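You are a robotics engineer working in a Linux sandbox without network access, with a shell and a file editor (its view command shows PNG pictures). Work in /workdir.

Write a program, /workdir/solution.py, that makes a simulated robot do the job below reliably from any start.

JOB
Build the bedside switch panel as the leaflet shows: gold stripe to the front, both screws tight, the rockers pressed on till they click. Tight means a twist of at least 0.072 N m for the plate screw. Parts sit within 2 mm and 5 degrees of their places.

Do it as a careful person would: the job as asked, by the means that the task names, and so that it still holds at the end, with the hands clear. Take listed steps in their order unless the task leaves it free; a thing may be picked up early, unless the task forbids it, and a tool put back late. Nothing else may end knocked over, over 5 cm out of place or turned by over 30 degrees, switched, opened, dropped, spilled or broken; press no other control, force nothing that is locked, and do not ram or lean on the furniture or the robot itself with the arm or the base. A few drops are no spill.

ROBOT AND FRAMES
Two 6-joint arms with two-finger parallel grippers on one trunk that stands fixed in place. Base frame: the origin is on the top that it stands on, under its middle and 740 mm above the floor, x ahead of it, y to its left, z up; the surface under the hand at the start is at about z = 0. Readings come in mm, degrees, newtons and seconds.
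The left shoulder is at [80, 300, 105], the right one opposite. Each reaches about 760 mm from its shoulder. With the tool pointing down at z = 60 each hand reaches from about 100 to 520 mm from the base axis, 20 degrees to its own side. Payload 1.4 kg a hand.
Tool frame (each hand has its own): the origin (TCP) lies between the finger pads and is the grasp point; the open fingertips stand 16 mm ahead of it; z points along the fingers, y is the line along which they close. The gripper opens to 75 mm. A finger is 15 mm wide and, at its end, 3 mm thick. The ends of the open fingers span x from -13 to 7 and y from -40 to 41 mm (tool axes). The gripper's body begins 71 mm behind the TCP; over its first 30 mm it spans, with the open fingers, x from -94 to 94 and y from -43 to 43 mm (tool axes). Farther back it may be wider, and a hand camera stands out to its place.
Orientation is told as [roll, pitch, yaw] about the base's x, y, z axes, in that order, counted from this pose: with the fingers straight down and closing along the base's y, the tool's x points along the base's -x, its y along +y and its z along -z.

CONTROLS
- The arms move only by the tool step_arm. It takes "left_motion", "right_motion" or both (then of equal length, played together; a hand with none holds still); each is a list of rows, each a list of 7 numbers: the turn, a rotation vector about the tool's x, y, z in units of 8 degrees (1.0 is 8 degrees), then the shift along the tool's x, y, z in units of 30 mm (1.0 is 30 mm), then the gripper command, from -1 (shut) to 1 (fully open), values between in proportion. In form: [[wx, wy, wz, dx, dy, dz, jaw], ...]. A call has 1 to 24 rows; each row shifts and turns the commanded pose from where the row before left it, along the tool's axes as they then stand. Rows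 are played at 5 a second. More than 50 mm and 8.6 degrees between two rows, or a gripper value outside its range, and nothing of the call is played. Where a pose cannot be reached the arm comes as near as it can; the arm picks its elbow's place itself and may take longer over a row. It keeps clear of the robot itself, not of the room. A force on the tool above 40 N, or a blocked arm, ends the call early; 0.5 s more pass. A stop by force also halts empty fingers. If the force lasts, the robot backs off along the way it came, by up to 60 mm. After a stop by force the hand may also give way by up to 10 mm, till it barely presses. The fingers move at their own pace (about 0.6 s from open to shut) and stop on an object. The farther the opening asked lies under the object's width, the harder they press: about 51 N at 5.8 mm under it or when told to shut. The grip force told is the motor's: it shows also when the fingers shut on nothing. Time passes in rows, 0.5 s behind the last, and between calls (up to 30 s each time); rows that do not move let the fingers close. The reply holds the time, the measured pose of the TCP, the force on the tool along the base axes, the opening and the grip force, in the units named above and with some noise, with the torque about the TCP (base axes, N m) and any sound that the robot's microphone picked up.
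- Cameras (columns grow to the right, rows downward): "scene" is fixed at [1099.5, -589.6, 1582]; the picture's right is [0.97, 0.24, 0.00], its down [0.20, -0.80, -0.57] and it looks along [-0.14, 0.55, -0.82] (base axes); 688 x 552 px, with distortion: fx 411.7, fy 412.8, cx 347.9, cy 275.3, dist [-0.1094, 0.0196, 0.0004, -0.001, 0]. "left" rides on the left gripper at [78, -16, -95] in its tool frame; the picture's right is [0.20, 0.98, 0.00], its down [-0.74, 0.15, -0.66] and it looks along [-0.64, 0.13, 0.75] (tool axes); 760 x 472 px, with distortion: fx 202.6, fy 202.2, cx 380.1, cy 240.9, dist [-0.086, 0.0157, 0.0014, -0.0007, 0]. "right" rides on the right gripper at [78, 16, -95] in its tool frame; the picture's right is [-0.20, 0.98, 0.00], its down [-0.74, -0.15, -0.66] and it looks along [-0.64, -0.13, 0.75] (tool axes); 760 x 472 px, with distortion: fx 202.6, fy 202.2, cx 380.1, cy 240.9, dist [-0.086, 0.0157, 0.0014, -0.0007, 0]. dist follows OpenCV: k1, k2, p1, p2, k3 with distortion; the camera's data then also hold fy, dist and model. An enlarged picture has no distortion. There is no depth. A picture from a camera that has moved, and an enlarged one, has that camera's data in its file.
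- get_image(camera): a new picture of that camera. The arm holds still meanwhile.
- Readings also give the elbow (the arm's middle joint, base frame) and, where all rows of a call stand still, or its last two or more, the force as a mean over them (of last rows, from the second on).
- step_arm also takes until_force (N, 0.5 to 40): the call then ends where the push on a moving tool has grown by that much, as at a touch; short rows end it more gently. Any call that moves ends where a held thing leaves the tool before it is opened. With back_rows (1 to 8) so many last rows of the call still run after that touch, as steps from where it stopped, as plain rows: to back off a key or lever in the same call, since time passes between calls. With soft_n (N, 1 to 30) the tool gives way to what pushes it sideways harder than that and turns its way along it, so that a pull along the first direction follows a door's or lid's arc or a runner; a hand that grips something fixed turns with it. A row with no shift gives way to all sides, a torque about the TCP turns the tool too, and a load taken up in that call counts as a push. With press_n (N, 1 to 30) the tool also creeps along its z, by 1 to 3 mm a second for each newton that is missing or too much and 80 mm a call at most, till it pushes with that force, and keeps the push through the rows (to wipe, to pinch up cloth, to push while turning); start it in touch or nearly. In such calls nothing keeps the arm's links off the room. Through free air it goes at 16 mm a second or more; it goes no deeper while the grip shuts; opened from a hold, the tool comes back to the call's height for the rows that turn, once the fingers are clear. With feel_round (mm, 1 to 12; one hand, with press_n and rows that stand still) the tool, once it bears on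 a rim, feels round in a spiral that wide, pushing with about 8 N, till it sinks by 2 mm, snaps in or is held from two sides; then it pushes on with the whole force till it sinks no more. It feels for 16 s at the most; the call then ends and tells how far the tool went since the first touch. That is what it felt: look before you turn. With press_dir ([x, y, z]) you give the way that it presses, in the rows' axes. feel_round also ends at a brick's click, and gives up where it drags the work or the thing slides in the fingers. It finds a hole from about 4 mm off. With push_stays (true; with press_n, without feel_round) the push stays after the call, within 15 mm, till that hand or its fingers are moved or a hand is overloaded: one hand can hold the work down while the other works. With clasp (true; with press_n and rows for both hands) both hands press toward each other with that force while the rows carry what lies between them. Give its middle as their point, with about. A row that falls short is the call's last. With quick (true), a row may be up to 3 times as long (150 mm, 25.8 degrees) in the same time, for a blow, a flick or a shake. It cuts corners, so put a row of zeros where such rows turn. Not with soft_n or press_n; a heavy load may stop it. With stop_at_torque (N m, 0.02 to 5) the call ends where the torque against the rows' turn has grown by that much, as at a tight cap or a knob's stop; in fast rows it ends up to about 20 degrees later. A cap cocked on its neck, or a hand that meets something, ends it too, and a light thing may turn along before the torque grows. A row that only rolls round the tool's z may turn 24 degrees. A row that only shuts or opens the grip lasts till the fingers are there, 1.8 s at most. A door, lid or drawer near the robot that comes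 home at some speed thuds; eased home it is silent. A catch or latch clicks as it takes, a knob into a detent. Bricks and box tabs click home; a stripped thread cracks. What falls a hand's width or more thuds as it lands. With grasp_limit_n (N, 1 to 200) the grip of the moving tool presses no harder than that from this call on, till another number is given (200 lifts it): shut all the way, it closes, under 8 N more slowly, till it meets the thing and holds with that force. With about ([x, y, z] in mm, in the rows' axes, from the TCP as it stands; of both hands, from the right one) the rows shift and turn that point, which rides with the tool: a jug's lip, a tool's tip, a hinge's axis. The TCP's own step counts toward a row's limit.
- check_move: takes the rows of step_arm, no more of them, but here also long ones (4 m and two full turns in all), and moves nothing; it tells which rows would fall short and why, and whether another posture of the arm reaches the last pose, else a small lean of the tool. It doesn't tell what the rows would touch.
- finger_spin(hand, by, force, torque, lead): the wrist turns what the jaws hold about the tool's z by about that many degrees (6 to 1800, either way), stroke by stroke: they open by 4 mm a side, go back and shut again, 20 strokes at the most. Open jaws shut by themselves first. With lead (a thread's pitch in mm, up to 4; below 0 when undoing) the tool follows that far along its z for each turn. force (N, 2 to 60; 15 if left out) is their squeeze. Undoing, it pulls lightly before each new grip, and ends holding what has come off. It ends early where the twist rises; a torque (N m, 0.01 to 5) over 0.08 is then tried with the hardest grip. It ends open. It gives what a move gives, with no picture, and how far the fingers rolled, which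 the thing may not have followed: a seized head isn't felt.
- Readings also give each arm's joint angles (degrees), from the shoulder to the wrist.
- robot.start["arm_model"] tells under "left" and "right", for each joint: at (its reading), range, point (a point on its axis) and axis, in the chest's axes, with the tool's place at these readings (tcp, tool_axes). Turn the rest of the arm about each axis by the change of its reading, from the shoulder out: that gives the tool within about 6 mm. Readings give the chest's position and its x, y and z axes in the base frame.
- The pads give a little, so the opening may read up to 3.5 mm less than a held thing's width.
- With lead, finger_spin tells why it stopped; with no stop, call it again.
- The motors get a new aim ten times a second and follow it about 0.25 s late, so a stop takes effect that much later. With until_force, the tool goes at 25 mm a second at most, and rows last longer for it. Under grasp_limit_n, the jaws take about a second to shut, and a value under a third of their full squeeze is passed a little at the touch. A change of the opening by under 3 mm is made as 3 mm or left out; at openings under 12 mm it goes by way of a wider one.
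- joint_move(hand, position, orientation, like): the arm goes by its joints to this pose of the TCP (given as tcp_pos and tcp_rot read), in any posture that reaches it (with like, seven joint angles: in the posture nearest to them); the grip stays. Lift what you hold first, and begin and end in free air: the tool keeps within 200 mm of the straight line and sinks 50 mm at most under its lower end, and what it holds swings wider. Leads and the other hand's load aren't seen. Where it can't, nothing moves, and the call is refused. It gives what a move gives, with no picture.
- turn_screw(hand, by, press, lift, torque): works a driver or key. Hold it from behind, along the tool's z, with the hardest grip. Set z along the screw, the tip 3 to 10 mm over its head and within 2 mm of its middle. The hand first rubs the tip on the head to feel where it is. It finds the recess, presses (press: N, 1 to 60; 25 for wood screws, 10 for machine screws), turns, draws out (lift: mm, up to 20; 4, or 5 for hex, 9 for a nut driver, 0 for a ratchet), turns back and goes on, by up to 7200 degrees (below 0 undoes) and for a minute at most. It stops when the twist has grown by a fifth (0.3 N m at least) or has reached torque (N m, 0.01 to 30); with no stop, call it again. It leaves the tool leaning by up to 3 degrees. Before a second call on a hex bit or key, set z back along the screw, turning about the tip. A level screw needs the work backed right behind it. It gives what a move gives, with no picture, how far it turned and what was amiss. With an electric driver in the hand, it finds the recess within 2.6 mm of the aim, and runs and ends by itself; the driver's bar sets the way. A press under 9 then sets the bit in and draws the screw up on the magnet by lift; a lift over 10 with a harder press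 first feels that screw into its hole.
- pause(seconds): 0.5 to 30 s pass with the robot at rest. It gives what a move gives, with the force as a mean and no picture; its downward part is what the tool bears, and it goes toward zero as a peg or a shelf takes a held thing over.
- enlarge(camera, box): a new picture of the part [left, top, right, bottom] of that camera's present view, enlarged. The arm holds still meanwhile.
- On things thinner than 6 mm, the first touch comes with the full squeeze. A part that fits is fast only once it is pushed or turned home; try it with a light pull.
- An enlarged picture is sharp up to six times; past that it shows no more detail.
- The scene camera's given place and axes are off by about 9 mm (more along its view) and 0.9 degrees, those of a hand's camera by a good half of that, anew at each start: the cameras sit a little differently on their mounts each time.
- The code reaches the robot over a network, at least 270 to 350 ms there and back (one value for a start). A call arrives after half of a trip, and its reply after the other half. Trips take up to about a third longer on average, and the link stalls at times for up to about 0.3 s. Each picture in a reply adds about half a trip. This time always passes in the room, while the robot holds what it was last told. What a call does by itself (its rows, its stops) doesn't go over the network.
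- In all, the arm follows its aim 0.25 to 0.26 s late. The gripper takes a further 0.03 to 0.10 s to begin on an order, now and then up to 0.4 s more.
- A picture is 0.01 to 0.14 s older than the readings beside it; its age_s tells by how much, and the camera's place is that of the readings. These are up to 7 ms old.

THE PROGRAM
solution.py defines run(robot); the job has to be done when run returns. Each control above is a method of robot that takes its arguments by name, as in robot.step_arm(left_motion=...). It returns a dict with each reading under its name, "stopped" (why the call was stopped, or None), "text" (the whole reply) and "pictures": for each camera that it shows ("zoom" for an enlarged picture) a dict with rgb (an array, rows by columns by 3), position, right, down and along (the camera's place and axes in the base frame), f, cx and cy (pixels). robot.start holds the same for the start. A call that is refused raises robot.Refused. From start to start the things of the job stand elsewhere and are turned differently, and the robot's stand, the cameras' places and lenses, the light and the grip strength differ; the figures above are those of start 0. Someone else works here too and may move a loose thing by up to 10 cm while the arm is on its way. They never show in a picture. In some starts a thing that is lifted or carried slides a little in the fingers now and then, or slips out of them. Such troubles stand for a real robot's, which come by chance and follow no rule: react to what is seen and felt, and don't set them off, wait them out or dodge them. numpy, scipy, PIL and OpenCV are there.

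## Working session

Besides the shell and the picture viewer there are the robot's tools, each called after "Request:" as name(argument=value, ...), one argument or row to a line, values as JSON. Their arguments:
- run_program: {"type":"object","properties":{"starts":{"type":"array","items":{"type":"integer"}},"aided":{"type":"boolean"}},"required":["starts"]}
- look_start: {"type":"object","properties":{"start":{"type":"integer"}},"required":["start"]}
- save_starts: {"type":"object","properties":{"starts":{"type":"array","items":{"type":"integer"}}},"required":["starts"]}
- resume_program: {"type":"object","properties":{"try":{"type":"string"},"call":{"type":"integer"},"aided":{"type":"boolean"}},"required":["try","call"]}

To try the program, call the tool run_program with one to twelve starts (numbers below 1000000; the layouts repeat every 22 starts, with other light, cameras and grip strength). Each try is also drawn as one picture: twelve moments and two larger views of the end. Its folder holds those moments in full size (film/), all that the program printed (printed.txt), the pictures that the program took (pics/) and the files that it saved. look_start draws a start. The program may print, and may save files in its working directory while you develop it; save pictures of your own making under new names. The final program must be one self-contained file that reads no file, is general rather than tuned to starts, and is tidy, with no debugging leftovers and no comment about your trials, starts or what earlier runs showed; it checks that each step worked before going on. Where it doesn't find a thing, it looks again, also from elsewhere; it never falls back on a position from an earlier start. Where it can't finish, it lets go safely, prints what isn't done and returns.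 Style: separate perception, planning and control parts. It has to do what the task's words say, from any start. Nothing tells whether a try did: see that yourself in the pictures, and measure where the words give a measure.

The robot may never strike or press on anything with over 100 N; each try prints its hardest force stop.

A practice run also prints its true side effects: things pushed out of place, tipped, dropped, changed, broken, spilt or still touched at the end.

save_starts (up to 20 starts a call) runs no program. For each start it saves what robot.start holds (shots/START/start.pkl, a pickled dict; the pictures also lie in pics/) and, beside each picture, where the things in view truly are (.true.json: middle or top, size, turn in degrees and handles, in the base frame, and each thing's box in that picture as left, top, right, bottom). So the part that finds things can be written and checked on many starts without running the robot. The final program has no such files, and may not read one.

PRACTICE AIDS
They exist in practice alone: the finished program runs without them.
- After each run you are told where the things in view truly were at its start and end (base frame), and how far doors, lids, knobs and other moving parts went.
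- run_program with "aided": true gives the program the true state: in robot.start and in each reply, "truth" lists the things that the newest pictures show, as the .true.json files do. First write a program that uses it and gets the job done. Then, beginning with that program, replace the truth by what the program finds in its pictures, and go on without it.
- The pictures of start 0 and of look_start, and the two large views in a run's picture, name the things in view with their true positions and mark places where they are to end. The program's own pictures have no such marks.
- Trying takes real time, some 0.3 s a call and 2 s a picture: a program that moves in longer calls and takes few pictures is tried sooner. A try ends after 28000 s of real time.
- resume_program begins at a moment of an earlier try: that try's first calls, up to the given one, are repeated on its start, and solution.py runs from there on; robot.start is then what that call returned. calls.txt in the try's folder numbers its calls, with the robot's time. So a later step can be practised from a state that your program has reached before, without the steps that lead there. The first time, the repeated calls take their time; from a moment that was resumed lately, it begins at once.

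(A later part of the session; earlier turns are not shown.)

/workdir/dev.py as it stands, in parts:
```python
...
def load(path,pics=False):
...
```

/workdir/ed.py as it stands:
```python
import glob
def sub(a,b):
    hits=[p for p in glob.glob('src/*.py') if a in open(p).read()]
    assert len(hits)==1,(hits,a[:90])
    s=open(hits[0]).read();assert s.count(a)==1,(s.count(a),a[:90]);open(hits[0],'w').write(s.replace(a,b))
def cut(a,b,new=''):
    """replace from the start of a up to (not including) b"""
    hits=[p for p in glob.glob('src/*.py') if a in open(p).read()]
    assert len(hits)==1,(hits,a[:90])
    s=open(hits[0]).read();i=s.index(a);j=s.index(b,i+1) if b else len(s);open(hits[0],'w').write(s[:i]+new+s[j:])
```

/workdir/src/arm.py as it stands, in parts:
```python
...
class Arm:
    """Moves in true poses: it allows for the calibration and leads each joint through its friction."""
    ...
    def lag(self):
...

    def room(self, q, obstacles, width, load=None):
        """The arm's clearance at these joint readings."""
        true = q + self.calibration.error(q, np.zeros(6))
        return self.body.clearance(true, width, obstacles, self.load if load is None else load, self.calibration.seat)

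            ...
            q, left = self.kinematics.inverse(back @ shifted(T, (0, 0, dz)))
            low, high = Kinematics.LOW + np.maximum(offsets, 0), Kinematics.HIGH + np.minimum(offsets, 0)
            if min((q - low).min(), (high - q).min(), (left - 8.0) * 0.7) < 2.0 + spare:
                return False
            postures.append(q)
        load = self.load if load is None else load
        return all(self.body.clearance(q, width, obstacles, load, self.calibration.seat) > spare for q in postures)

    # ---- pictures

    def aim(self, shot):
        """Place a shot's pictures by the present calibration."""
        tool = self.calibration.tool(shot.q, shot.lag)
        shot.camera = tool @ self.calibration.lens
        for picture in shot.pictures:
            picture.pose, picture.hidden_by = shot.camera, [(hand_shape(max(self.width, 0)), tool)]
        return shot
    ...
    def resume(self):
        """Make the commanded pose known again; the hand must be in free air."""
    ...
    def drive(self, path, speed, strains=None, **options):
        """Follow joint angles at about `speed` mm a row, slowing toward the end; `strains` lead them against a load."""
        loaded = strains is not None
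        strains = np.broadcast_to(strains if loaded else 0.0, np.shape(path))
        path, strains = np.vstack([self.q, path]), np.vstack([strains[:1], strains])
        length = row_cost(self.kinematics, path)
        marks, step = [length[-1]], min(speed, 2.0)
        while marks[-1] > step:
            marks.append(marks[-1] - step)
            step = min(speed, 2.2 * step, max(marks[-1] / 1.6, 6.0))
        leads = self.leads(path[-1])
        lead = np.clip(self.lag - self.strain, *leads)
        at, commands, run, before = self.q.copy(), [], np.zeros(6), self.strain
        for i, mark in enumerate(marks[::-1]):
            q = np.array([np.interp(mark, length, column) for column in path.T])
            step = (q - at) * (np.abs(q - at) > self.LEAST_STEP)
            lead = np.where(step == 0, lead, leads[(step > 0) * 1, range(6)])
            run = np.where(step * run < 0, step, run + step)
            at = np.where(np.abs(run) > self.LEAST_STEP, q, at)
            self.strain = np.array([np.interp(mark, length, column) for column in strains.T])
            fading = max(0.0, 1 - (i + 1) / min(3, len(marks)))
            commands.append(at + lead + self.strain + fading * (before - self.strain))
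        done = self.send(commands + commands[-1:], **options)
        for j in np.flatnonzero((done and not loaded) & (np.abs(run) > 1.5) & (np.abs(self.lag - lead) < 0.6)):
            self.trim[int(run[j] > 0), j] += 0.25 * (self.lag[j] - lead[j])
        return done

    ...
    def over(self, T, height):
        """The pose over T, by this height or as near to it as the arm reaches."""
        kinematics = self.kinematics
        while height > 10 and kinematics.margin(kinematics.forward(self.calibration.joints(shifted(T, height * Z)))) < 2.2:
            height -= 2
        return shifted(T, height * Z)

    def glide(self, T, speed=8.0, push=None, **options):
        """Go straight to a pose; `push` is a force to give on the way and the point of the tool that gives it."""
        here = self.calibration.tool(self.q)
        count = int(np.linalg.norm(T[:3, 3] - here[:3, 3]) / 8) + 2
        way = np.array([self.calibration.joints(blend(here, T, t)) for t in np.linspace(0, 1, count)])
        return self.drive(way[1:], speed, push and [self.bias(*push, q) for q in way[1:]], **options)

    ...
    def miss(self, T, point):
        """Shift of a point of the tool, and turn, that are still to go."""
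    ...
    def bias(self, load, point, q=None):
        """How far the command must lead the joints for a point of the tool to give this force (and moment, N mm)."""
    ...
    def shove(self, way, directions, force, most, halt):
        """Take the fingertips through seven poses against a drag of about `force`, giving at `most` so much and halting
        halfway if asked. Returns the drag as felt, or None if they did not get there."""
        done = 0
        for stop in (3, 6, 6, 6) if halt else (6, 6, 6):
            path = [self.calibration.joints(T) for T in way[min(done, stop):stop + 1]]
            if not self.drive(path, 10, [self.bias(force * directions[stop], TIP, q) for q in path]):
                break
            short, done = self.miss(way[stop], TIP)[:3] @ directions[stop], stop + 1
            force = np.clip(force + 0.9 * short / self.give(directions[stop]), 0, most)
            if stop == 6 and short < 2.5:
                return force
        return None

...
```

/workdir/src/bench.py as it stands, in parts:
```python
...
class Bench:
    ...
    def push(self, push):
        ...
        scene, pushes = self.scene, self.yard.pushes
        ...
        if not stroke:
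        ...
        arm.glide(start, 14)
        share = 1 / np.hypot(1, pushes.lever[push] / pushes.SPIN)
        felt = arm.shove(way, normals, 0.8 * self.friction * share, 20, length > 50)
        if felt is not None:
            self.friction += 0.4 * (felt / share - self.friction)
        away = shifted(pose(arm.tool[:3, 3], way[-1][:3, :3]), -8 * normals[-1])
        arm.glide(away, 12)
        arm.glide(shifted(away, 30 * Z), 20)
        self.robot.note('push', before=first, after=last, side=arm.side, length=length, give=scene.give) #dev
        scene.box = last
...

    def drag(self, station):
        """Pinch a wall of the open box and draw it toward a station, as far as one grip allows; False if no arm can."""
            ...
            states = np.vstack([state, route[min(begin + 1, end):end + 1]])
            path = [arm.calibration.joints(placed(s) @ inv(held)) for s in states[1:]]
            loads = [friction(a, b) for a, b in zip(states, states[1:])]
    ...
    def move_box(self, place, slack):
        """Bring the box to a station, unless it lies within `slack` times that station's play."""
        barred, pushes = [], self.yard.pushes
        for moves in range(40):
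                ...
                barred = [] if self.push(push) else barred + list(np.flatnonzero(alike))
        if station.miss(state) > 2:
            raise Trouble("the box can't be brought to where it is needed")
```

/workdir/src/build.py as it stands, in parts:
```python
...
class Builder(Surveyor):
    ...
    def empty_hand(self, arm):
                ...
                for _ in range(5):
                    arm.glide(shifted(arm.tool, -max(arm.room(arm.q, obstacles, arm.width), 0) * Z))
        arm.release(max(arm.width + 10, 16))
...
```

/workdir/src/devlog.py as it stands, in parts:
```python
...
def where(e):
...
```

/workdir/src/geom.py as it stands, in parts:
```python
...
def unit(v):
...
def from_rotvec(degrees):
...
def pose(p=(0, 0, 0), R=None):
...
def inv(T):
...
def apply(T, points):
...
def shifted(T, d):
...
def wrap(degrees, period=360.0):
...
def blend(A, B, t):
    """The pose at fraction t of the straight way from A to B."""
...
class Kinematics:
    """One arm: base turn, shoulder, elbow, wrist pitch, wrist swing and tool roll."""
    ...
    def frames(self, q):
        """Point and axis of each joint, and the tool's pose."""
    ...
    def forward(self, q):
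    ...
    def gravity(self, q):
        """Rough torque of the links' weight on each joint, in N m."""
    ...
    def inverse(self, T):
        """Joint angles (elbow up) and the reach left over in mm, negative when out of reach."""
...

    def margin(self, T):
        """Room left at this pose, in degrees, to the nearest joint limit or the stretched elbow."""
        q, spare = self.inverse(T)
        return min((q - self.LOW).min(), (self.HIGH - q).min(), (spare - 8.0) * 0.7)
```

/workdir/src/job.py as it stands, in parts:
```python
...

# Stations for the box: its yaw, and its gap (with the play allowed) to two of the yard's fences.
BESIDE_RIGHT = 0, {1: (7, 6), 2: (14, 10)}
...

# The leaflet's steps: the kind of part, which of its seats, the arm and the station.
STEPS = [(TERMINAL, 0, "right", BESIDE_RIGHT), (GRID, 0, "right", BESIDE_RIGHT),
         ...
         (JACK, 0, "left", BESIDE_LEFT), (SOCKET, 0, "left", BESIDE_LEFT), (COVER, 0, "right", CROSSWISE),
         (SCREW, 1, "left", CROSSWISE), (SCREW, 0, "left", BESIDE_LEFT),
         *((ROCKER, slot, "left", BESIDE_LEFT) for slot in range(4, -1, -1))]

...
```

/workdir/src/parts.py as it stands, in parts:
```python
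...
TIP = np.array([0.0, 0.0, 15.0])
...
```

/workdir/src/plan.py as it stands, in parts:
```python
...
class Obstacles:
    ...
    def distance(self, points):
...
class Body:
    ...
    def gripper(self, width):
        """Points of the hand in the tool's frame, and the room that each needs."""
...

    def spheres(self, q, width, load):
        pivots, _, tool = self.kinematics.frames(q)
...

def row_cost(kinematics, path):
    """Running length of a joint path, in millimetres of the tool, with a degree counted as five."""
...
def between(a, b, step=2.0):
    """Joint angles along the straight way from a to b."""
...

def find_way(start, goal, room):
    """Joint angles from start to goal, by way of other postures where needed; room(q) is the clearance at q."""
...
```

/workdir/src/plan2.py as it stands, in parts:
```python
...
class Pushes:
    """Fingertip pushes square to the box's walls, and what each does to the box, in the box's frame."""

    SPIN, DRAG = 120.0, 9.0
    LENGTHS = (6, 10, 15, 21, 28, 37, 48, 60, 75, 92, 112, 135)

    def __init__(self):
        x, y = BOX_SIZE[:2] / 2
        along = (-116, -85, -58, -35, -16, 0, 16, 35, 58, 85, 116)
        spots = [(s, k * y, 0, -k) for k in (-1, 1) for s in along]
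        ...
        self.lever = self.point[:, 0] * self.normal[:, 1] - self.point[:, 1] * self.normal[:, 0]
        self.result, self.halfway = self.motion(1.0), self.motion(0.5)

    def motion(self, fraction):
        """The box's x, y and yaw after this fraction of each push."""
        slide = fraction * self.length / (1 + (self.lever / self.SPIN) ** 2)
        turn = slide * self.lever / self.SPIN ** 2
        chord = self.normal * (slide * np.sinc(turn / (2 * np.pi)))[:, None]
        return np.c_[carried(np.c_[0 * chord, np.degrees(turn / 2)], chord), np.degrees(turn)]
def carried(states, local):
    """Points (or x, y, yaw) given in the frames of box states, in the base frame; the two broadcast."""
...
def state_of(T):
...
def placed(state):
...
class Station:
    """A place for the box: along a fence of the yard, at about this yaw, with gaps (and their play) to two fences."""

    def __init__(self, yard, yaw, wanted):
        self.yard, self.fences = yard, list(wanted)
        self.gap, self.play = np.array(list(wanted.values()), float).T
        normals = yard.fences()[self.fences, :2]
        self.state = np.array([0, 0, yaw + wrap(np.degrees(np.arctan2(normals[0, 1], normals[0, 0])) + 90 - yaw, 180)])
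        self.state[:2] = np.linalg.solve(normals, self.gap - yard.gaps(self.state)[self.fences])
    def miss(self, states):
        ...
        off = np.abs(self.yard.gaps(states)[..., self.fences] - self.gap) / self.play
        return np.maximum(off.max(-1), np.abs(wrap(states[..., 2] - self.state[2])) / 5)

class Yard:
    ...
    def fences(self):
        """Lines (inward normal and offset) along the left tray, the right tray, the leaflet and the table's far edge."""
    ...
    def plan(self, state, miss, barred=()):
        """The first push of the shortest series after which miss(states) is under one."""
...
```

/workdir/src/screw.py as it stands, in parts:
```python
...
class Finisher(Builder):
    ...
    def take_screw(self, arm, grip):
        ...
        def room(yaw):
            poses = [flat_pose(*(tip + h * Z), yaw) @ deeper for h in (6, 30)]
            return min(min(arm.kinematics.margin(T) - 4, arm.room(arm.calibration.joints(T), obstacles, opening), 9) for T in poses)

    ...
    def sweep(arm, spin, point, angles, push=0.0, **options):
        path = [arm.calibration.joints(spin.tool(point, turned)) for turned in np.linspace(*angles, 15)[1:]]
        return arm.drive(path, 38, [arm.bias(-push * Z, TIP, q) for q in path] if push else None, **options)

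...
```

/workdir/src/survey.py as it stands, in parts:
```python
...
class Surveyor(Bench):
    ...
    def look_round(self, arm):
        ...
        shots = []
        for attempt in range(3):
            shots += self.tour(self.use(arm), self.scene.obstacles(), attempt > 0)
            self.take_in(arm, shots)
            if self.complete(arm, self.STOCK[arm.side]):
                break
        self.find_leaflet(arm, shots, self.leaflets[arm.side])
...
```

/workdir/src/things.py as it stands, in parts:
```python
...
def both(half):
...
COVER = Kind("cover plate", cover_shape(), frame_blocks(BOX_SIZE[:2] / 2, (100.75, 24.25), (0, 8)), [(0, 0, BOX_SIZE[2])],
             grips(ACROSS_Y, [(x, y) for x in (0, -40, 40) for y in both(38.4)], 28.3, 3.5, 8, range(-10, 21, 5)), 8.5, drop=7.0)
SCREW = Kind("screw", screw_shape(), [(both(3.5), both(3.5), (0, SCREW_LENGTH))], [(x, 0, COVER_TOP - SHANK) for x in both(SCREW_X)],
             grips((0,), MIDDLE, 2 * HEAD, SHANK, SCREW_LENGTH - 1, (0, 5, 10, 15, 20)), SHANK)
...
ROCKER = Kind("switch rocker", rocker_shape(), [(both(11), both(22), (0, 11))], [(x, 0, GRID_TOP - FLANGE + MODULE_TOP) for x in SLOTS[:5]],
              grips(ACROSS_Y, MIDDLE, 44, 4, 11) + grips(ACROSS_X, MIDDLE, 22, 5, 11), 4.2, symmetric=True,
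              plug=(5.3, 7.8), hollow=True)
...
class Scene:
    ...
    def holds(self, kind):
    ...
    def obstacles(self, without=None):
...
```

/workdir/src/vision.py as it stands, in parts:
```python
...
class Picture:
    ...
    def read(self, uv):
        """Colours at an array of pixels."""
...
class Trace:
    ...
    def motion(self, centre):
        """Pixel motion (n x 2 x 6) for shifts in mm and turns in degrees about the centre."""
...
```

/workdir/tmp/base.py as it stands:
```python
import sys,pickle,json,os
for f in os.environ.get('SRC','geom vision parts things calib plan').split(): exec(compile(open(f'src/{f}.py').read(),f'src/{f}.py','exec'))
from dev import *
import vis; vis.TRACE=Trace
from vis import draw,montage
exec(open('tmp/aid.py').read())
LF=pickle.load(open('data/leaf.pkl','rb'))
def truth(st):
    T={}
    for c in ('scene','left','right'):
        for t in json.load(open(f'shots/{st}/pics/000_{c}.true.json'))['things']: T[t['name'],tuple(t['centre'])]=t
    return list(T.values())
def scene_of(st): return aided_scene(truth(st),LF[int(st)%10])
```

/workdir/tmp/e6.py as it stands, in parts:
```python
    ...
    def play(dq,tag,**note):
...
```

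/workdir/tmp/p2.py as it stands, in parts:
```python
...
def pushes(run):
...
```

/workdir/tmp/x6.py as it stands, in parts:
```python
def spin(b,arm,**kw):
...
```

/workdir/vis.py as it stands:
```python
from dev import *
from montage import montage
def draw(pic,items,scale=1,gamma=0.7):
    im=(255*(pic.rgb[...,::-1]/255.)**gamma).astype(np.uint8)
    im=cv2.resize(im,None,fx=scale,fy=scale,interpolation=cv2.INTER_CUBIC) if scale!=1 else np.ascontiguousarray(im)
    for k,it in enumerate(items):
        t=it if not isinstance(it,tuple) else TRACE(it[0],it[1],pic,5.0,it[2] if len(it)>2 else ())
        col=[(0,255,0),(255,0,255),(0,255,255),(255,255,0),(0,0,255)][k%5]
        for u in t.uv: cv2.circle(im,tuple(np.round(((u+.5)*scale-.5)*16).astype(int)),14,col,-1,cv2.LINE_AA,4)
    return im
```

```bash
cd /workdir; cat > tmp/y11.py <<'E'
import sys,os,glob,collections
os.environ['SRC']='geom vision parts things calib plan plan2 plan3 arm'
exec(open('tmp/base.py').read())
D=pickle.load(open('data/q35.pkl','rb'))
for run in D:
    v=D[run]['left']
    if len(v)<100: continue
    dq=np.diff(v[:,1:7],axis=0);lag=(v[1:,7:]-v[1:,1:7]);K_=Kinematics('left');g=np.array([np.abs(K_.gravity(q)) for q in v[1:,1:7]]);model=Arm.FRICTION[0]+Arm.FRICTION[1]*g
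    s=''
    for j in (0,1,2,3,4):
        for sg in (-1,1):
            m=(sg*dq[:,j]>2)&(np.abs(lag[:,j])<3.5)&(sg*lag[:,j]>0);e=(lag[m,j]-sg*model[m,j]);s+=f' {np.median(e):+.2f}({e.std():.2f})'
        s+=' |'
    print(run[9:],s)
    if '49' in run:
        for j in (1,2):
          for sg in (-1,1):
            m=sg*dq[:,j]>1.5;print('  J',j+1,sg,' '.join(f'{n:.0f}:{e:+.1f}' for n,e in zip(v[1:,0][m],(lag-sg*model)[m,j]) if 600<n<1130))
E
./py tmp/y11.py
```

```text
start19  -0.09(0.47) +0.14(0.22) | -0.35(0.25) -0.25(0.43) | -0.06(0.39) -0.09(0.33) | +0.02(0.37) -0.03(0.30) | -0.29(0.38) +0.23(0.35) |
start2  +0.08(0.63) +0.04(0.43) | -0.24(0.26) -0.13(0.47) | -0.34(0.41) -0.07(0.38) | +0.08(0.37) +0.10(0.29) | -0.16(0.55) -0.10(0.21) |
start44  -0.03(0.28) +0.04(0.24) | -0.11(0.36) -0.16(0.44) | -0.11(0.45) +0.11(0.37) | -0.02(0.43) -0.07(0.43) | -0.23(0.33) +0.04(0.25) |
start45  +0.04(0.32) +0.06(0.27) | -0.15(0.46) -0.12(0.55) | +0.02(0.43) -0.02(0.43) | -0.06(0.39) -0.21(0.29) | -0.29(0.25) +0.03(0.26) |
start47  +0.03(0.23) +0.03(0.36) | -0.34(0.36) -0.01(0.66) | -0.12(0.43) -0.12(0.42) | +0.01(0.42) -0.07(0.31) | -0.11(0.25) +0.01(0.24) |
start48  -0.07(0.35) -0.03(0.33) | -0.06(0.40) -0.08(0.40) | -0.08(0.51) +0.04(0.46) | -0.03(0.42) -0.03(0.37) | -0.12(0.35) +0.07(0.23) |
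start49  +0.02(0.38) -0.02(0.38) | -0.16(0.46) -0.12(0.41) | -0.17(0.47) +0.11(0.49) | -0.13(0.51) -0.14(0.32) | -0.14(0.29) +0.07(0.25) |
  J 2 -1 649:-0.3 655:-0.2 656:-0.1 663:-0.1 665:-0.2 667:-0.1 706:-0.6 707:-0.3 716:-0.2 729:+1.1 741:+1.1 744:-0.0 748:+0.7 751:+0.0 758:+0.8 761:+0.2 764:+1.0 767:+0.1 773:+0.9 776:+0.1 783:+0.9 786:+0.4 795:+1.1 798:+0.7 807:+3.9 820:+1.5 823:+0.7 832:+1.4 835:+0.9 845:+1.1 848:+0.7 860:-0.2 867:+1.6 870:+1.2 879:+1.9 885:-0.3 894:+1.7 897:+1.1 901:+1.7 903:+1.7 905:+1.9 911:-0.3 921:+1.6 924:+1.2 935:+1.8 938:+1.3 953:-0.2 991:+0.1 1022:-0.3 1053:-0.4 1060:-0.4 1067:+0.0 1071:-0.4 1079:-0.3 1118:+1.5 1126:-0.2
  J 2 1 650:-0.0 651:-0.1 652:+0.1 657:+0.1 659:-0.1 661:-0.0 662:+0.0 704:-0.4 740:-0.0 743:-2.1 747:+0.1 750:-2.3 757:-0.2 760:-2.6 763:-0.0 766:-2.2 772:+0.1 775:-2.6 782:-0.0 785:-2.2 794:+0.2 797:-2.1 812:+0.3 819:+0.6 822:-1.9 831:+0.3 834:-2.1 844:+0.2 847:-2.0 857:-1.2 866:+0.5 869:-1.6 882:-1.3 893:+0.2 896:-1.3 902:-0.3 908:-1.1 920:+0.2 923:-1.7 934:+0.4 937:-1.3 942:-0.2 967:+0.4 1001:+0.7 1032:+0.6 1040:-0.4 1056:-0.1 1062:-0.0 1063:-0.2 1065:-0.2 1069:-0.4 1074:-0.3 1077:-0.3 1116:-0.1 1119:-0.1 1129:-0.3
  J 3 -1 613:+1.1 619:+1.4 627:-0.1 646:-0.6 647:-0.7 651:-1.5 652:-2.1 656:-0.8 657:-0.9 661:-2.1 662:-1.7 664:-0.7 704:-0.0 711:-0.2 713:-0.3 716:-0.2 718:-0.4 722:-0.4 724:-0.6 726:-0.8 731:-0.7 733:-0.3 735:-0.6 740:-0.1 743:+1.8 747:-0.2 750:+1.9 752:+0.2 754:-0.3 757:+0.2 760:+2.5 763:+0.2 766:+2.0 769:+0.0 772:+0.1 775:+2.6 779:-0.0 782:+0.3 785:+2.3 791:+0.0 794:+0.2 797:+2.4 800:-0.3 806:+0.0 810:-0.1 819:-0.1 822:+2.3 828:-0.3 831:+0.3 834:+2.7 837:-0.0 841:+0.2 844:+0.5 847:+2.9 851:+0.6 853:+0.4 857:+0.9 863:-0.0 866:-0.0 869:+2.7 872:-0.4 878:-0.3 882:+1.0 888:-0.4 893:+0.3 896:+2.3 902:-0.0 904:-0.4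 908:+0.8 917:-0.1 920:+0.3 923:+2.8 934:+0.2 937:+2.4 941:-0.4 942:-0.5 946:+0.7 948:-0.0 951:+0.3 957:+0.1 959:-0.4 967:+0.4 975:-0.1 982:+0.2 984:-0.3 986:-0.0 989:-0.6 995:-0.2 1001:-0.1 1007:-0.6 1013:-0.5 1015:-0.4 1017:-0.2 1020:-0.9 1026:-0.3 1032:+0.1 1038:-0.7 1044:+0.3 1046:+0.1 1048:+0.0 1051:-0.3 1055:-0.6 1056:-0.1 1059:-0.7 1062:-0.5 1063:-0.2 1065:-0.1 1069:+0.0 1073:-0.9 1074:-1.1 1076:-0.0 1077:-0.4 1116:-0.4 1124:-0.2 1128:+0.1
  J 3 1 604:+1.1 614:+1.5 630:-0.0 642:-0.2 649:+0.0 650:-0.2 655:-0.4 659:-0.6 660:-0.6 663:-0.8 665:-0.6 706:+0.4 707:+0.1 709:-0.0 710:+0.2 712:-0.2 714:-0.1 720:-0.2 723:-0.4 725:-0.8 729:+0.7 732:-0.1 734:-0.3 736:-0.2 738:-0.7 741:+0.1 744:+0.5 748:+0.7 751:+0.4 753:+0.3 758:+0.4 761:+0.1 764:+0.4 767:+0.3 770:+0.4 773:+0.6 776:+0.6 780:+0.5 783:+0.7 786:+0.2 792:+0.9 795:+0.8 798:+0.1 805:+1.7 807:+2.1 820:+0.6 823:+0.4 827:+1.1 829:+1.9 832:+0.8 835:+0.4 838:+0.5 842:+1.0 845:+1.2 848:+0.7 852:+1.2 854:+1.1 860:-0.2 864:+1.2 867:+0.8 870:+0.4 877:+1.4 879:+1.0 885:-0.0 887:+0.6 894:+0.7 897:+0.8 901:+0.9 903:+1.0 905:+1.1 911:-0.0 921:+0.9 924:+0.7 932:+1.3 935:+1.0 938:+0.8 944:+0.1 945:+1.1 947:+0.3 949:+0.2 953:-0.2 955:+0.5 956:+0.5 958:-0.1 962:+0.3 977:-0.1 978:-0.3 980:+0.2 981:+0.2 983:+0.0 985:-0.0 991:-0.2 994:+0.5 996:+0.1 998:+0.8 1009:-0.1 1011:-0.3 1014:+0.0 1016:-0.5 1018:-0.5 1022:-0.1 1025:+0.6 1027:-0.0 1029:+0.6 1040:-0.4 1042:+0.2 1043:+0.2 1045:+0.4 1047:+0.1 1049:+0.2 1053:-0.4 1057:+0.3 1060:+0.0 1067:-0.6 1071:+0.2 1072:-0.1 1079:-0.0 1119:-0.6 1121:-0.7 1126:-0.2
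start51  -0.02(0.28) -0.10(0.31) | -0.25(0.33) -0.24(0.38) | -0.16(0.45) -0.03(0.36) | -0.04(0.39) -0.08(0.35) | -0.18(0.28) -0.11(0.27) |
start53  +0.05(0.32) -0.02(0.43) | -0.28(0.35) -0.11(0.39) | -0.19(0.48) -0.13(0.32) | +0.00(0.52) -0.12(0.27) | -0.09(0.23) -0.08(0.26) |
start55  -0.15(0.35) +0.11(0.20) | -0.32(0.41) -0.26(0.56) | -0.11(0.48) -0.06(0.44) | -0.08(0.43) +0.06(0.26) | -0.19(0.29) +0.18(0.29) |
start61  -0.07(0.28) +0.16(0.20) | -0.27(0.34) -0.15(0.37) | -0.14(0.52) -0.12(0.36) | +0.00(0.34) +0.10(0.39) | -0.08(0.35) -0.17(0.25) |
start63  -0.12(0.32) +0.12(0.24) | -0.20(0.37) -0.06(0.47) | +0.00(0.49) -0.03(0.38) | +0.03(0.36) -0.04(0.35) | -0.29(0.24) +0.17(0.26) |
```

```bash
cd /workdir; cat > tmp/p34.py <<'E'
import sys,os,glob
os.environ['SRC']='geom vision parts things calib plan plan2 plan3'
exec(open('tmp/base.py').read())
P=Pushes();R={}
for run,L in pickle.load(open('data/notes35.pkl','rb')):
    for i,(n,name,kw) in enumerate(L):
        if name=='push':
            b=[k for m,nm,k in L[i+1:i+6] if nm=='box' and k['support']>.55][0]['fit']
            rel=state_of(inv(kw['before'])@kw['after']);j=np.argmin(np.abs(P.result-rel).sum(1))
            act=state_of(inv(kw['before'])@b);p0=P.point[j];nn=P.normal[j];l=P.lever[j]
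            if P.length[j]>=37:
                th=np.radians(act[2]);v=carried(np.r_[0,0,-act[2]/2],act[:2])/np.sinc(th/2/np.pi)
                slide=v@nn;drift=v@np.array([-nn[1],nn[0]])*(np.sign(l) or 1)
                travel=slide+th*l
                R.setdefault((abs(p0[0])>130,abs(l)),[]).append((th*(np.sign(l) or 1)/travel*1000,drift/travel,travel-P.length[j],P.length[j]))
for k in sorted(R):
    v=np.array(R[k]);l=k[1]
    def four(a,b):
        w=np.linspace(0,1/max(l,40),400);s=1-w*l
        p=np.hypot(s+w*a,w*b)+np.hypot(s-w*a,w*b);i=p.argmin();return round(w[i]*1000,2),round(p[i]/2,2)
    a,b=(134,52)[::-1 if k[0] else 1]
    print(k,len(v),'turn/mm',np.median(v[:,0]).round(2),v[:,0].std().round(2),'drift',np.median(v[:,1]).round(2),v[:,1].std().round(2),'extra',np.median(v[:,2]).round(1),v[:,2].std().round(1),'| old',round(1000*l/(l*l+14400),2),round(1/np.hypot(1,l/120),2),'four',four(a,b),four(a*.9,b*.9))
E
./py tmp/p34.py
```

```text
(np.False_, np.float64(16.0)) 1 turn/mm 1.25 0.0 drift -0.08 0.0 extra -9.8 0.0 | old 1.09 0.99 four (np.float64(3.38), np.float64(0.97)) (np.float64(3.95), np.float64(0.96))
(np.False_, np.float64(35.0)) 7 turn/mm 4.68 0.54 drift -0.05 0.05 extra 3.4 8.9 | old 2.24 0.96 four (np.float64(4.14), np.float64(0.9)) (np.float64(4.7), np.float64(0.88))
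(np.False_, np.float64(58.0)) 23 turn/mm 4.88 0.33 drift -0.03 0.04 extra -0.3 7.5 | old 3.27 0.9 four (np.float64(4.23), np.float64(0.81)) (np.float64(4.67), np.float64(0.79))
(np.False_, np.float64(85.0)) 30 turn/mm 4.53 0.18 drift -0.02 0.03 extra -1.2 5.1 | old 3.93 0.82 four (np.float64(4.04), np.float64(0.73)) (np.float64(4.39), np.float64(0.7))
(np.False_, np.float64(116.0)) 54 turn/mm 4.09 0.09 drift -0.03 0.03 extra 4.9 4.8 | old 4.16 0.72 four (np.float64(3.76), np.float64(0.64)) (np.float64(4.02), np.float64(0.62))
(np.True_, np.float64(0.0)) 1 turn/mm 0.71 0.0 drift -0.01 0.0 extra -5.2 0.0 | old 0.0 1.0 four (np.float64(0.0), np.float64(1.0)) (np.float64(0.0), np.float64(1.0))
(np.True_, np.float64(36.0)) 5 turn/mm 2.28 0.54 drift -0.05 0.1 extra 3.0 5.8 | old 2.29 0.96 four (np.float64(1.82), np.float64(0.97)) (np.float64(2.19), np.float64(0.96))
```

```bash
cd /workdir; cp -r src data/src_035; cat > tmp/e40.py <<'E'
from ed import *
# A trim
sub('''        for j in np.flatnonzero((done and not loaded) & (np.abs(run) > 1.5) & (np.abs(self.lag - lead) < 0.6)):
            self.trim[int(run[j] > 0), j] += 0.25 * (self.lag[j] - lead[j])
''','''        for j in np.flatnonzero((done and not loaded) & (np.abs(run) > 1.5)):
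            way, excess = int(run[j] > 0), self.lag[j] - lead[j]
            self.trim[way, j] += 0.2 * excess * (abs(self.trim[way, j] + excess) < 0.7)
''')
sub("[arm.bias(-push * Z, TIP, q) for q in path] if push else None","[arm.bias(-push * Z, TIP, q) for q in path]")
# B physical joints
cut("    def room(self, q, obstacles, width, load=None):","    # ---- pictures",'''    def margin(self, T):
        """Degrees left to the nearest limit at this pose, for the true joints and for their readings."""
        kinematics = self.kinematics
        return min(kinematics.margin(T), kinematics.margin(kinematics.forward(self.calibration.joints(T))))

    def joints(self, T):
        """The joint readings for a pose; where the arm doesn't reach so far, the tool leans about its fingertips."""
        tip = apply(T, TIP)
        across = unit(np.cross(tip - self.kinematics.base, Z))
        for lean in np.arange(0, 15, 0.5):
            leaning = pose(tip, from_rotvec(lean * across)) @ pose(-tip) @ T
            (true, left), q = self.kinematics.inverse(leaning), self.calibration.joints(leaning)
            if max(true[3], q[3]) < Kinematics.HIGH[3] - 1 and left > 7:
                break
        return q

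    def clearance(self, T, obstacles, width, load=None, pad=0.0):
        return self.body.clearance(self.kinematics.inverse(T)[0], width, obstacles, self.load if load is None else load, pad)

    def reaches(self, T, obstacles, width, rise=0.0, spare=0.0, load=None):
        """Whether the tool can stand at T, and `rise` above it, with some room to spare."""
        poses = [shifted(T, dz * Z) for dz in {0.0, rise}]
        return (all(self.kinematics.margin(T) > 2 + spare and self.margin(T) > 2 + spare for T in poses)
                and all(self.clearance(T, obstacles, width, load) > spare for T in poses))

''')
sub('''        for attempt in range(3):
            self.resume()
            way = find_way(self.q, self.calibration.joints(T), lambda q: self.room(q, obstacles, max(self.width, self.opening)))
            if way is None:
''','''        def room(q, pad):
            return self.clearance(self.calibration.tool(q), obstacles, max(self.width, self.opening), pad=pad)

        for attempt in range(3):
            self.resume()
            way = next((way for pad in (9, 0) for way in free_ways(self.q, self.joints(T), room, pad)), None)
            if way is None:
''')
sub('''        kinematics = self.kinematics
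        while height > 10 and kinematics.margin(kinematics.forward(self.calibration.joints(shifted(T, height * Z)))) < 2.2:
''','''        while height > 10 and self.margin(shifted(T, height * Z)) < 2.2:
''')
sub("way = np.array([self.calibration.joints(blend(here, T, t))","way = np.array([self.joints(blend(here, T, t))")
sub("path = [self.calibration.joints(T) for T in way[min(done, stop):stop + 1]]","path = [self.joints(T) for T in way[min(done, stop):stop + 1]]")
sub("path = [arm.calibration.joints(placed(s) @ inv(held))","path = [arm.joints(placed(s) @ inv(held))")
sub("path = [arm.calibration.joints(spin.tool(point, turned))","path = [arm.joints(spin.tool(point, turned))")
sub("arm.room(arm.q, obstacles, arm.width)","arm.clearance(arm.tool, obstacles, arm.width)")
sub("min(arm.kinematics.margin(T) - 4, arm.room(arm.calibration.joints(T), obstacles, opening), 9)","min(arm.margin(T) - 4, arm.clearance(T, obstacles, opening), 9)")
cut("    def spheres(self, q, width, load):","def row_cost",'''    def clearance(self, q, width, obstacles, load, pad):
        """The room to spare at these true joint angles; the hand and its load count as larger by `pad`."""
        pivots, _, tool = self.kinematics.frames(q)
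        up = unit(np.cross(pivots[3] - pivots[2], np.cross(Z, pivots[3] - pivots[2])))
        links = np.vstack([np.linspace(pivots[1], pivots[2], 18), np.linspace(pivots[2] + 50 * up, pivots[3], 10),
                           np.linspace(pivots[3], pivots[4], 3)])
        points, radii = self.gripper(width)
        gaps = obstacles.distance(np.vstack([links, apply(tool, np.vstack([points, load[:, :3]]))]))
        return (gaps - np.r_[np.full(len(links), 38.5), radii + pad, load[:, 3] + pad]).min()


''')
cut("def find_way(start, goal, room):",None,'''def free_ways(start, goal, room, pad):
    """Series of joint angles from start to goal, the simplest first; room(q, pad) is the clearance at q.
    Away from both ends the hand keeps `pad` more of it."""
    spare = [min(room(start, 0), 4.0) - 0.5, min(room(goal, 0), 4.0) - 0.5]

    def free(way):
        for q in way[np.argsort(np.arange(len(way)) % 4, kind="stable")]:
            away = [np.abs((q - end) * (1, 1, 1, 0.6, 0.5, 0.1)).max() for end in (start, goal)]
            if room(q, np.clip(min(away) - 1, 0, pad)) < min(4.0, *(s + 0.3 * d for s, d in zip(spare, away))):
                return False
        return True

    dice, raised = np.random.default_rng(0), np.array([0, -1.0, 0, 0, 0, 0])
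    detours = [[]] + [[(start + goal) / 2 + raised * a + (0, 0, b, 0, 0, 0)] for a in (6, 12, 20, 30) for b in (0, a / 2, a)]
    detours += [[start + raised * a + (0, 0, b, 0, 0, 0), goal + raised * a + (0, 0, b, 0, 0, 0)]
                for a in (5, 10, 18, 30, 45) for b in (0, a / 2, a)]
    for i in range(40 if pad else 300):
        stops = [start + t * (goal - start) for t in sorted(dice.random(2))]
        detours.append([q + raised * 12 + dice.normal(size=6) * (6 + i / 15) for q in stops])
    for stops in detours:
        stops = [start] + [np.clip(q, Kinematics.LOW + (5, 5, 30, 5, 5, 5), Kinematics.HIGH - 5) for q in stops] + [goal]
        legs = [between(a, b) for a, b in zip(stops, stops[1:])]
        if all(room(q, 0) > 4 for q in stops[1:-1]) and all(map(free, legs)):
            yield np.vstack(legs)
''')
# F pushes
sub('''    SPIN, DRAG = 120.0, 9.0
    LENGTHS = (6, 10, 15, 21, 28, 37, 48, 60, 75, 92, 112, 135)
''','''    SPIN, DRAG = 120.0, 9.0
    FEET = np.array(list(itertools.product(both(117.0), both(46.0))))
    LENGTHS = (10, 15, 21, 28, 37, 48, 60, 75, 92, 112, 135)
''')
sub("along = (-116, -85, -58, -35, -16, 0, 16, 35, 58, 85, 116)","along = (-116, -85, -58, -35, 0, 35, 58, 85, 116)")
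sub('''        self.result, self.halfway = self.motion(1.0), self.motion(0.5)
''','''        # The box stands on its corners and turns by as much as makes them rub the least.
        turns = np.linspace(-0.008, 0.008, 321)[:, None, None, None]
        rubs = (1 - turns * self.lever[:, None, None]) * self.normal[:, None] + turns * self.FEET[:, ::-1] * (-1, 1)
        work = np.linalg.norm(rubs, axis=-1).mean(-1)
        self.turn, self.share = turns.ravel()[work.argmin(0)], work.min(0)
        self.result, self.halfway = self.motion(1.0), self.motion(0.5)
''')
sub('''        slide = fraction * self.length / (1 + (self.lever / self.SPIN) ** 2)
        turn = slide * self.lever / self.SPIN ** 2
''','''        turn = fraction * self.length * self.turn
        slide = fraction * self.length - turn * self.lever
''')
sub('''        share = 1 / np.hypot(1, pushes.lever[push] / pushes.SPIN)
        felt = arm.shove(way, normals, 0.8 * self.friction * share, 20, length > 50)
        if felt is not None:
            self.friction += 0.4 * (felt / share - self.friction)
''','''        felt = arm.shove(way, normals, 0.85 * self.friction * pushes.share[push], 20, length > 50)
        if felt is not None:
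            self.friction += min(length / 200, 0.4) * (np.clip(felt / pushes.share[push], 4, 16) - self.friction)
''')
sub("side=arm.side, length=length, give=scene.give)","side=arm.side, length=length, give=scene.give, felt=felt and felt / pushes.share[push], friction=self.friction)")
sub('''    """A place for the box: along a fence of the yard, at about this yaw, with gaps (and their play) to two fences."""

    def __init__(self, yard, yaw, wanted):
        self.yard, self.fences = yard, list(wanted)
''','''    """A place for the box: along a fence of the yard, at a yaw and with gaps to two fences, each with its play."""

    def __init__(self, yard, turn, wanted):
        self.yard, self.fences, (yaw, self.swing) = yard, list(wanted), turn
''')
sub("self.state = np.array([0, 0, yaw + wrap(np.degrees(np.arctan2(normals[0, 1], normals[0, 0])) + 90 - yaw, 180)])",
    "self.state = np.array([0, 0, yaw + wrap(np.degrees(np.arctan2(normals[0, 1], normals[0, 0])), 90)])")
sub("np.abs(wrap(states[..., 2] - self.state[2])) / 5)","np.abs(wrap(states[..., 2] - self.state[2])) / self.swing)")
cut("# Stations for the box:","# The leaflet's steps",'''# Stations for the box: its yaw and its gaps to two of the yard's fences, each with the play allowed.
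BESIDE_RIGHT = (0, 5), {1: (7, 6), 2: (14, 10)}
BESIDE_LEFT = (0, 5), {0: (12, 9), 2: (20, 14)}
CROSSWISE = (90, 5), {2: (26, 12), 1: (30, 15)}
NEAR_LEFT = (-2, 6.5), {0: (15, 12), 2: (32, 22)}

''')
sub('''(SCREW, 0, "left", BESIDE_LEFT),
         *((ROCKER, slot, "left", BESIDE_LEFT)''','''(SCREW, 0, "left", NEAR_LEFT),
         *((ROCKER, slot, "left", NEAR_LEFT)''')
cut("        barred, pushes = [], self.yard.pushes","        if station.miss(state) > 2:",'''        barred, pushes, moves = [], self.yard.pushes, 0
        for _ in range(70):
            state, station = state_of(self.scene.box), Station(self.yard, *place)
            if station.miss(state) < (min(slack, 1) + moves / 40 if moves else slack):
                return
            if self.scene.holds(COVER) or not self.drag(station):
                push = self.yard.plan(state, station.miss, barred)
                if push is None:
                    break
                longer = np.where((pushes.point == pushes.point[push]).all(1), pushes.length - pushes.length[push], np.nan)
                if not self.push(push):
                    barred += list(np.flatnonzero(longer >= 0))
                    continue
                moved = np.linalg.norm(wrap(state_of(self.scene.box) - state) * (1, 1, 2)) > 4
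                barred = [] if moved else barred + list(np.flatnonzero(longer <= 0))
            moves += 1
''')
E
./py tmp/e40.py; grep -n "\.room(\|calibration.joints\|find_way" src/*.py | cut -c1-170; cat src/survey.py | sed -n 100,183p
```

```text
src/arm.py:68:        return min(kinematics.margin(T), kinematics.margin(kinematics.forward(self.calibration.joints(T))))
src/arm.py:76:            (true, left), q = self.kinematics.inverse(leaning), self.calibration.joints(leaning)
src/survey.py:27:            arm.travel(arm.calibration.tool(next((u for u in others if arm.room(u, obstacles, 75) > 8), q)), obstacles)
        fit = locate(LEAFLET, guess, self.aimed(arm, shots), offsets, 3, [50, 50, 0.3, 0.1, 0.1, 5])
        self.robot.note('find', what='leaflet', fit=fit.pose, support=fit.support) #dev
        if fit.support > 0.45:
            self.scene.leaflet = self.leaflets[arm.side] = level_pose(fit.pose, 0)
        return fit.support > 0.45

    def wanted(self, arm):
        """How many things of each kind should lie loose on the arm's side."""
        return {kind: count - len(self.scene.holds(kind)) for kind, count in self.STOCK[arm.side].items()}

    def stock(self, arm, shots):
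        """The loose things on the arm's side that these shots show."""
        pics, found = self.aimed(arm, shots), []
        known = [] if self.scene.box is None else [Thing(BOX, self.scene.box)]
        for kind, count in self.wanted(arm).items():
            if count:
                found += search(kind, count, pics, ((210, 665), arm.kinematics.sign * np.array([40, 570])), self.scene, known + found)
        return found

    def take_in(self, arm, shots):
        """Note where the arm's tray and the loose things on its side now are."""
        scene, found = self.scene, self.stock(arm, shots)
        fit = locate(TRAY, scene.trays[arm.side], self.aimed(arm, shots), lattice(x=(16, 2), y=(16, 2), yaw=(6, 1)), 2,
                     [15, 15, 0.3, 0.1, 0.1, 5], [(thing.kind.shape, thing.pose) for thing in found])
        self.robot.note('find', what='tray', fit=fit.pose, support=fit.support) #dev
        if fit.support > 0.4:
            scene.trays[arm.side] = level_pose(fit.pose, 0)
        scene.renew(self.STOCK[arm.side], found)
        self.robot.note('stock', side=arm.side, things=[(t.kind.name, t.pose) for t in found]) #dev

    def complete(self, arm, kinds):
        """Whether all the loose things of these kinds have been found."""
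        wanted = self.wanted(arm)
        return all(len(self.scene.loose(kind)) >= wanted[kind] for kind in kinds if kind in wanted)

    def look_round(self, arm):
        """Find the things on the arm's side anew, from more places while one is missing."""
        shots = []
        for attempt in range(3):
            shots += self.tour(self.use(arm), self.scene.obstacles(), attempt > 0)
            self.take_in(arm, shots)
            if self.complete(arm, self.STOCK[arm.side]):
                break
        self.find_leaflet(arm, shots, self.leaflets[arm.side])
        arm.leant = False

    def slide_leaflet(self, arm, y):
        """Pinch the leaflet's side edge and slide it along its foot till its middle is at about this y."""
        scene, opening = self.scene, 40
        self.use(arm).opening, scene.give = opening, Scene.GIVES[0]
        home, edge = self.homes[arm.side], edge_grip(arm.kinematics.sign)
        grip = scene.leaflet @ edge
        shift = (home @ pose((y - home[1, 3]) * X) @ edge - grip)[:3, 3]
        arm.travel(grip @ pose(-30 * Z), scene.obstacles())
        arm.glide(grip, 12)
        arm.fingers(0)
        start = arm.tool
        if 1.5 < arm.width < 9:
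            arm.shove([shifted(start, t * shift) for t in np.linspace(0, 1, 7)], [unit(shift)] * 7, 1.3, 3.5, True)
            felt = np.linalg.norm(arm.strain) / np.linalg.norm(arm.bias(unit(shift), TIP)) #dev
            arm.glide(arm.tool)
            self.robot.note('slide', width=arm.width, felt=felt, shift=shift, made=twist(inv(start) @ arm.tool), before=scene.leaflet) #dev
        made, before = (arm.tool - start)[:3, 3] * (1, 1, 0), dict(self.leaflets)
        self.leaflets[arm.side] = shifted(scene.leaflet, made)
        arm.fingers(opening)
        arm.glide(shifted(grip, made) @ pose(-30 * Z), 12)
        self.look_round(arm)
        self.leaflets = {side: scene.leaflet @ inv(before[arm.side]) @ T for side, T in before.items()}
        self.yard = Yard(scene, self.arms)

    def turned_right(self, arm, kind, T):
        """T, or T turned half round, as close pictures of the telling end of a thing show it to be."""
        region, lead = np.array(list(itertools.product(*self.TELLS[kind])), float), 0.0
        region = min((region, region * (-1, 1, 1)), key=lambda end: np.linalg.norm(apply(T, end).mean(0) - arm.kinematics.base))
        for attempt in range(4):
            self.face(self.use(arm), apply(T, region), (170, 220, 280), skip=10 * attempt)
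            shot = arm.look(apply(T, region + np.sign(region - region.mean(0)) * (8, 8, 0)))
            fit = spot(arm.calibration, shot, kind.shape, T, 5, 3)
            if fit.support > 0.4:
                lead += facing(kind.shape, fit.pose, shot.pictures)
            self.robot.note('facing', kind=kind.name, lead=lead, support=fit.support) #dev
            if abs(lead) > 0.2:
                return T @ pose(R=rot("z", 0 if lead > 0 else 180))
        raise Trouble(f"the front of the {kind.name} can't be told from its back")
```

```bash
cd /workdir; cat > tmp/p35.py <<'E'
import sys,os,glob
os.environ['SRC']='geom vision parts things calib plan plan2 plan3'
exec(open('tmp/base.py').read())
f=lambda v:' '.join(f'{x:.1f}' for x in v)
for run,L in pickle.load(open(sys.argv[1] if len(sys.argv)>1 else 'data/notes35.pkl','rb')):
    k=0;st=[];mis=0;ck=[]
    def flush():
        global st,mis,ck
        if st: print('     strokes',len(st),'mis',mis,'turns',f"{st[-1]['turns']:.1f}",'lag',' '.join(f"{-s['lag']:.1f}" for s in st[:2]),'..',' '.join(f"{-s['lag']:.1f}/{s['torque']:.0f}/{s['turned']:.0f}" for s in st[-5:]),'seen',f(ck[-3:]))
        st=[];mis=0;ck=[]
    for i,(n,name,kw) in enumerate(L):
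        if name=='spin': flush();k=0;print(run[9:],n,'spin',kw['lean'],kw['first'],kw['sweep'],kw['give'])
        if name=='insert' and 'screw' in kw['kind']:
            k+=1
            if k<5 or kw['short']==0: print('    ',n,kw['short'],' > '.join(f(v) for v in kw['log']))
        if name=='stroke': st.append(kw)
        if name=='misgrip' and 'wanted' not in kw: mis+=1
        if name=='check' and 'screw' in kw['kind']: ck.append(kw['fit'][2,3]-kw['guess'][2,3])
    flush()
E
./py tmp/p35.py | cut -c1-190
```

```text
start19 525 spin 0 90 160 -5
     543 0 1.2 -1.4 23.2 > -0.3 0.2 16.6 > -0.7 -0.6 4.6Traceback (most recent call last):
  File "/workdir/tmp/p35.py", line 19, in <module>
    flush()
    ~~~~~^^
  File "/workdir/tmp/p35.py", line 9, in flush
    if st: print('     strokes',len(st),'mis',mis,'turns',f"{st[-1]['turns']:.1f}",'lag',' '.join(f"{-s['lag']:.1f}" for s in st[:2]),'..',' '.join(f"{-s['lag']:.1f}/{s['torque']:.0f}/{s['turned']:.0f}" for s in st[-5:]),'seen',f(ck[-3:]))
                                                             ~~~~~~^^^^^^^^^
KeyError: 'turns'
```

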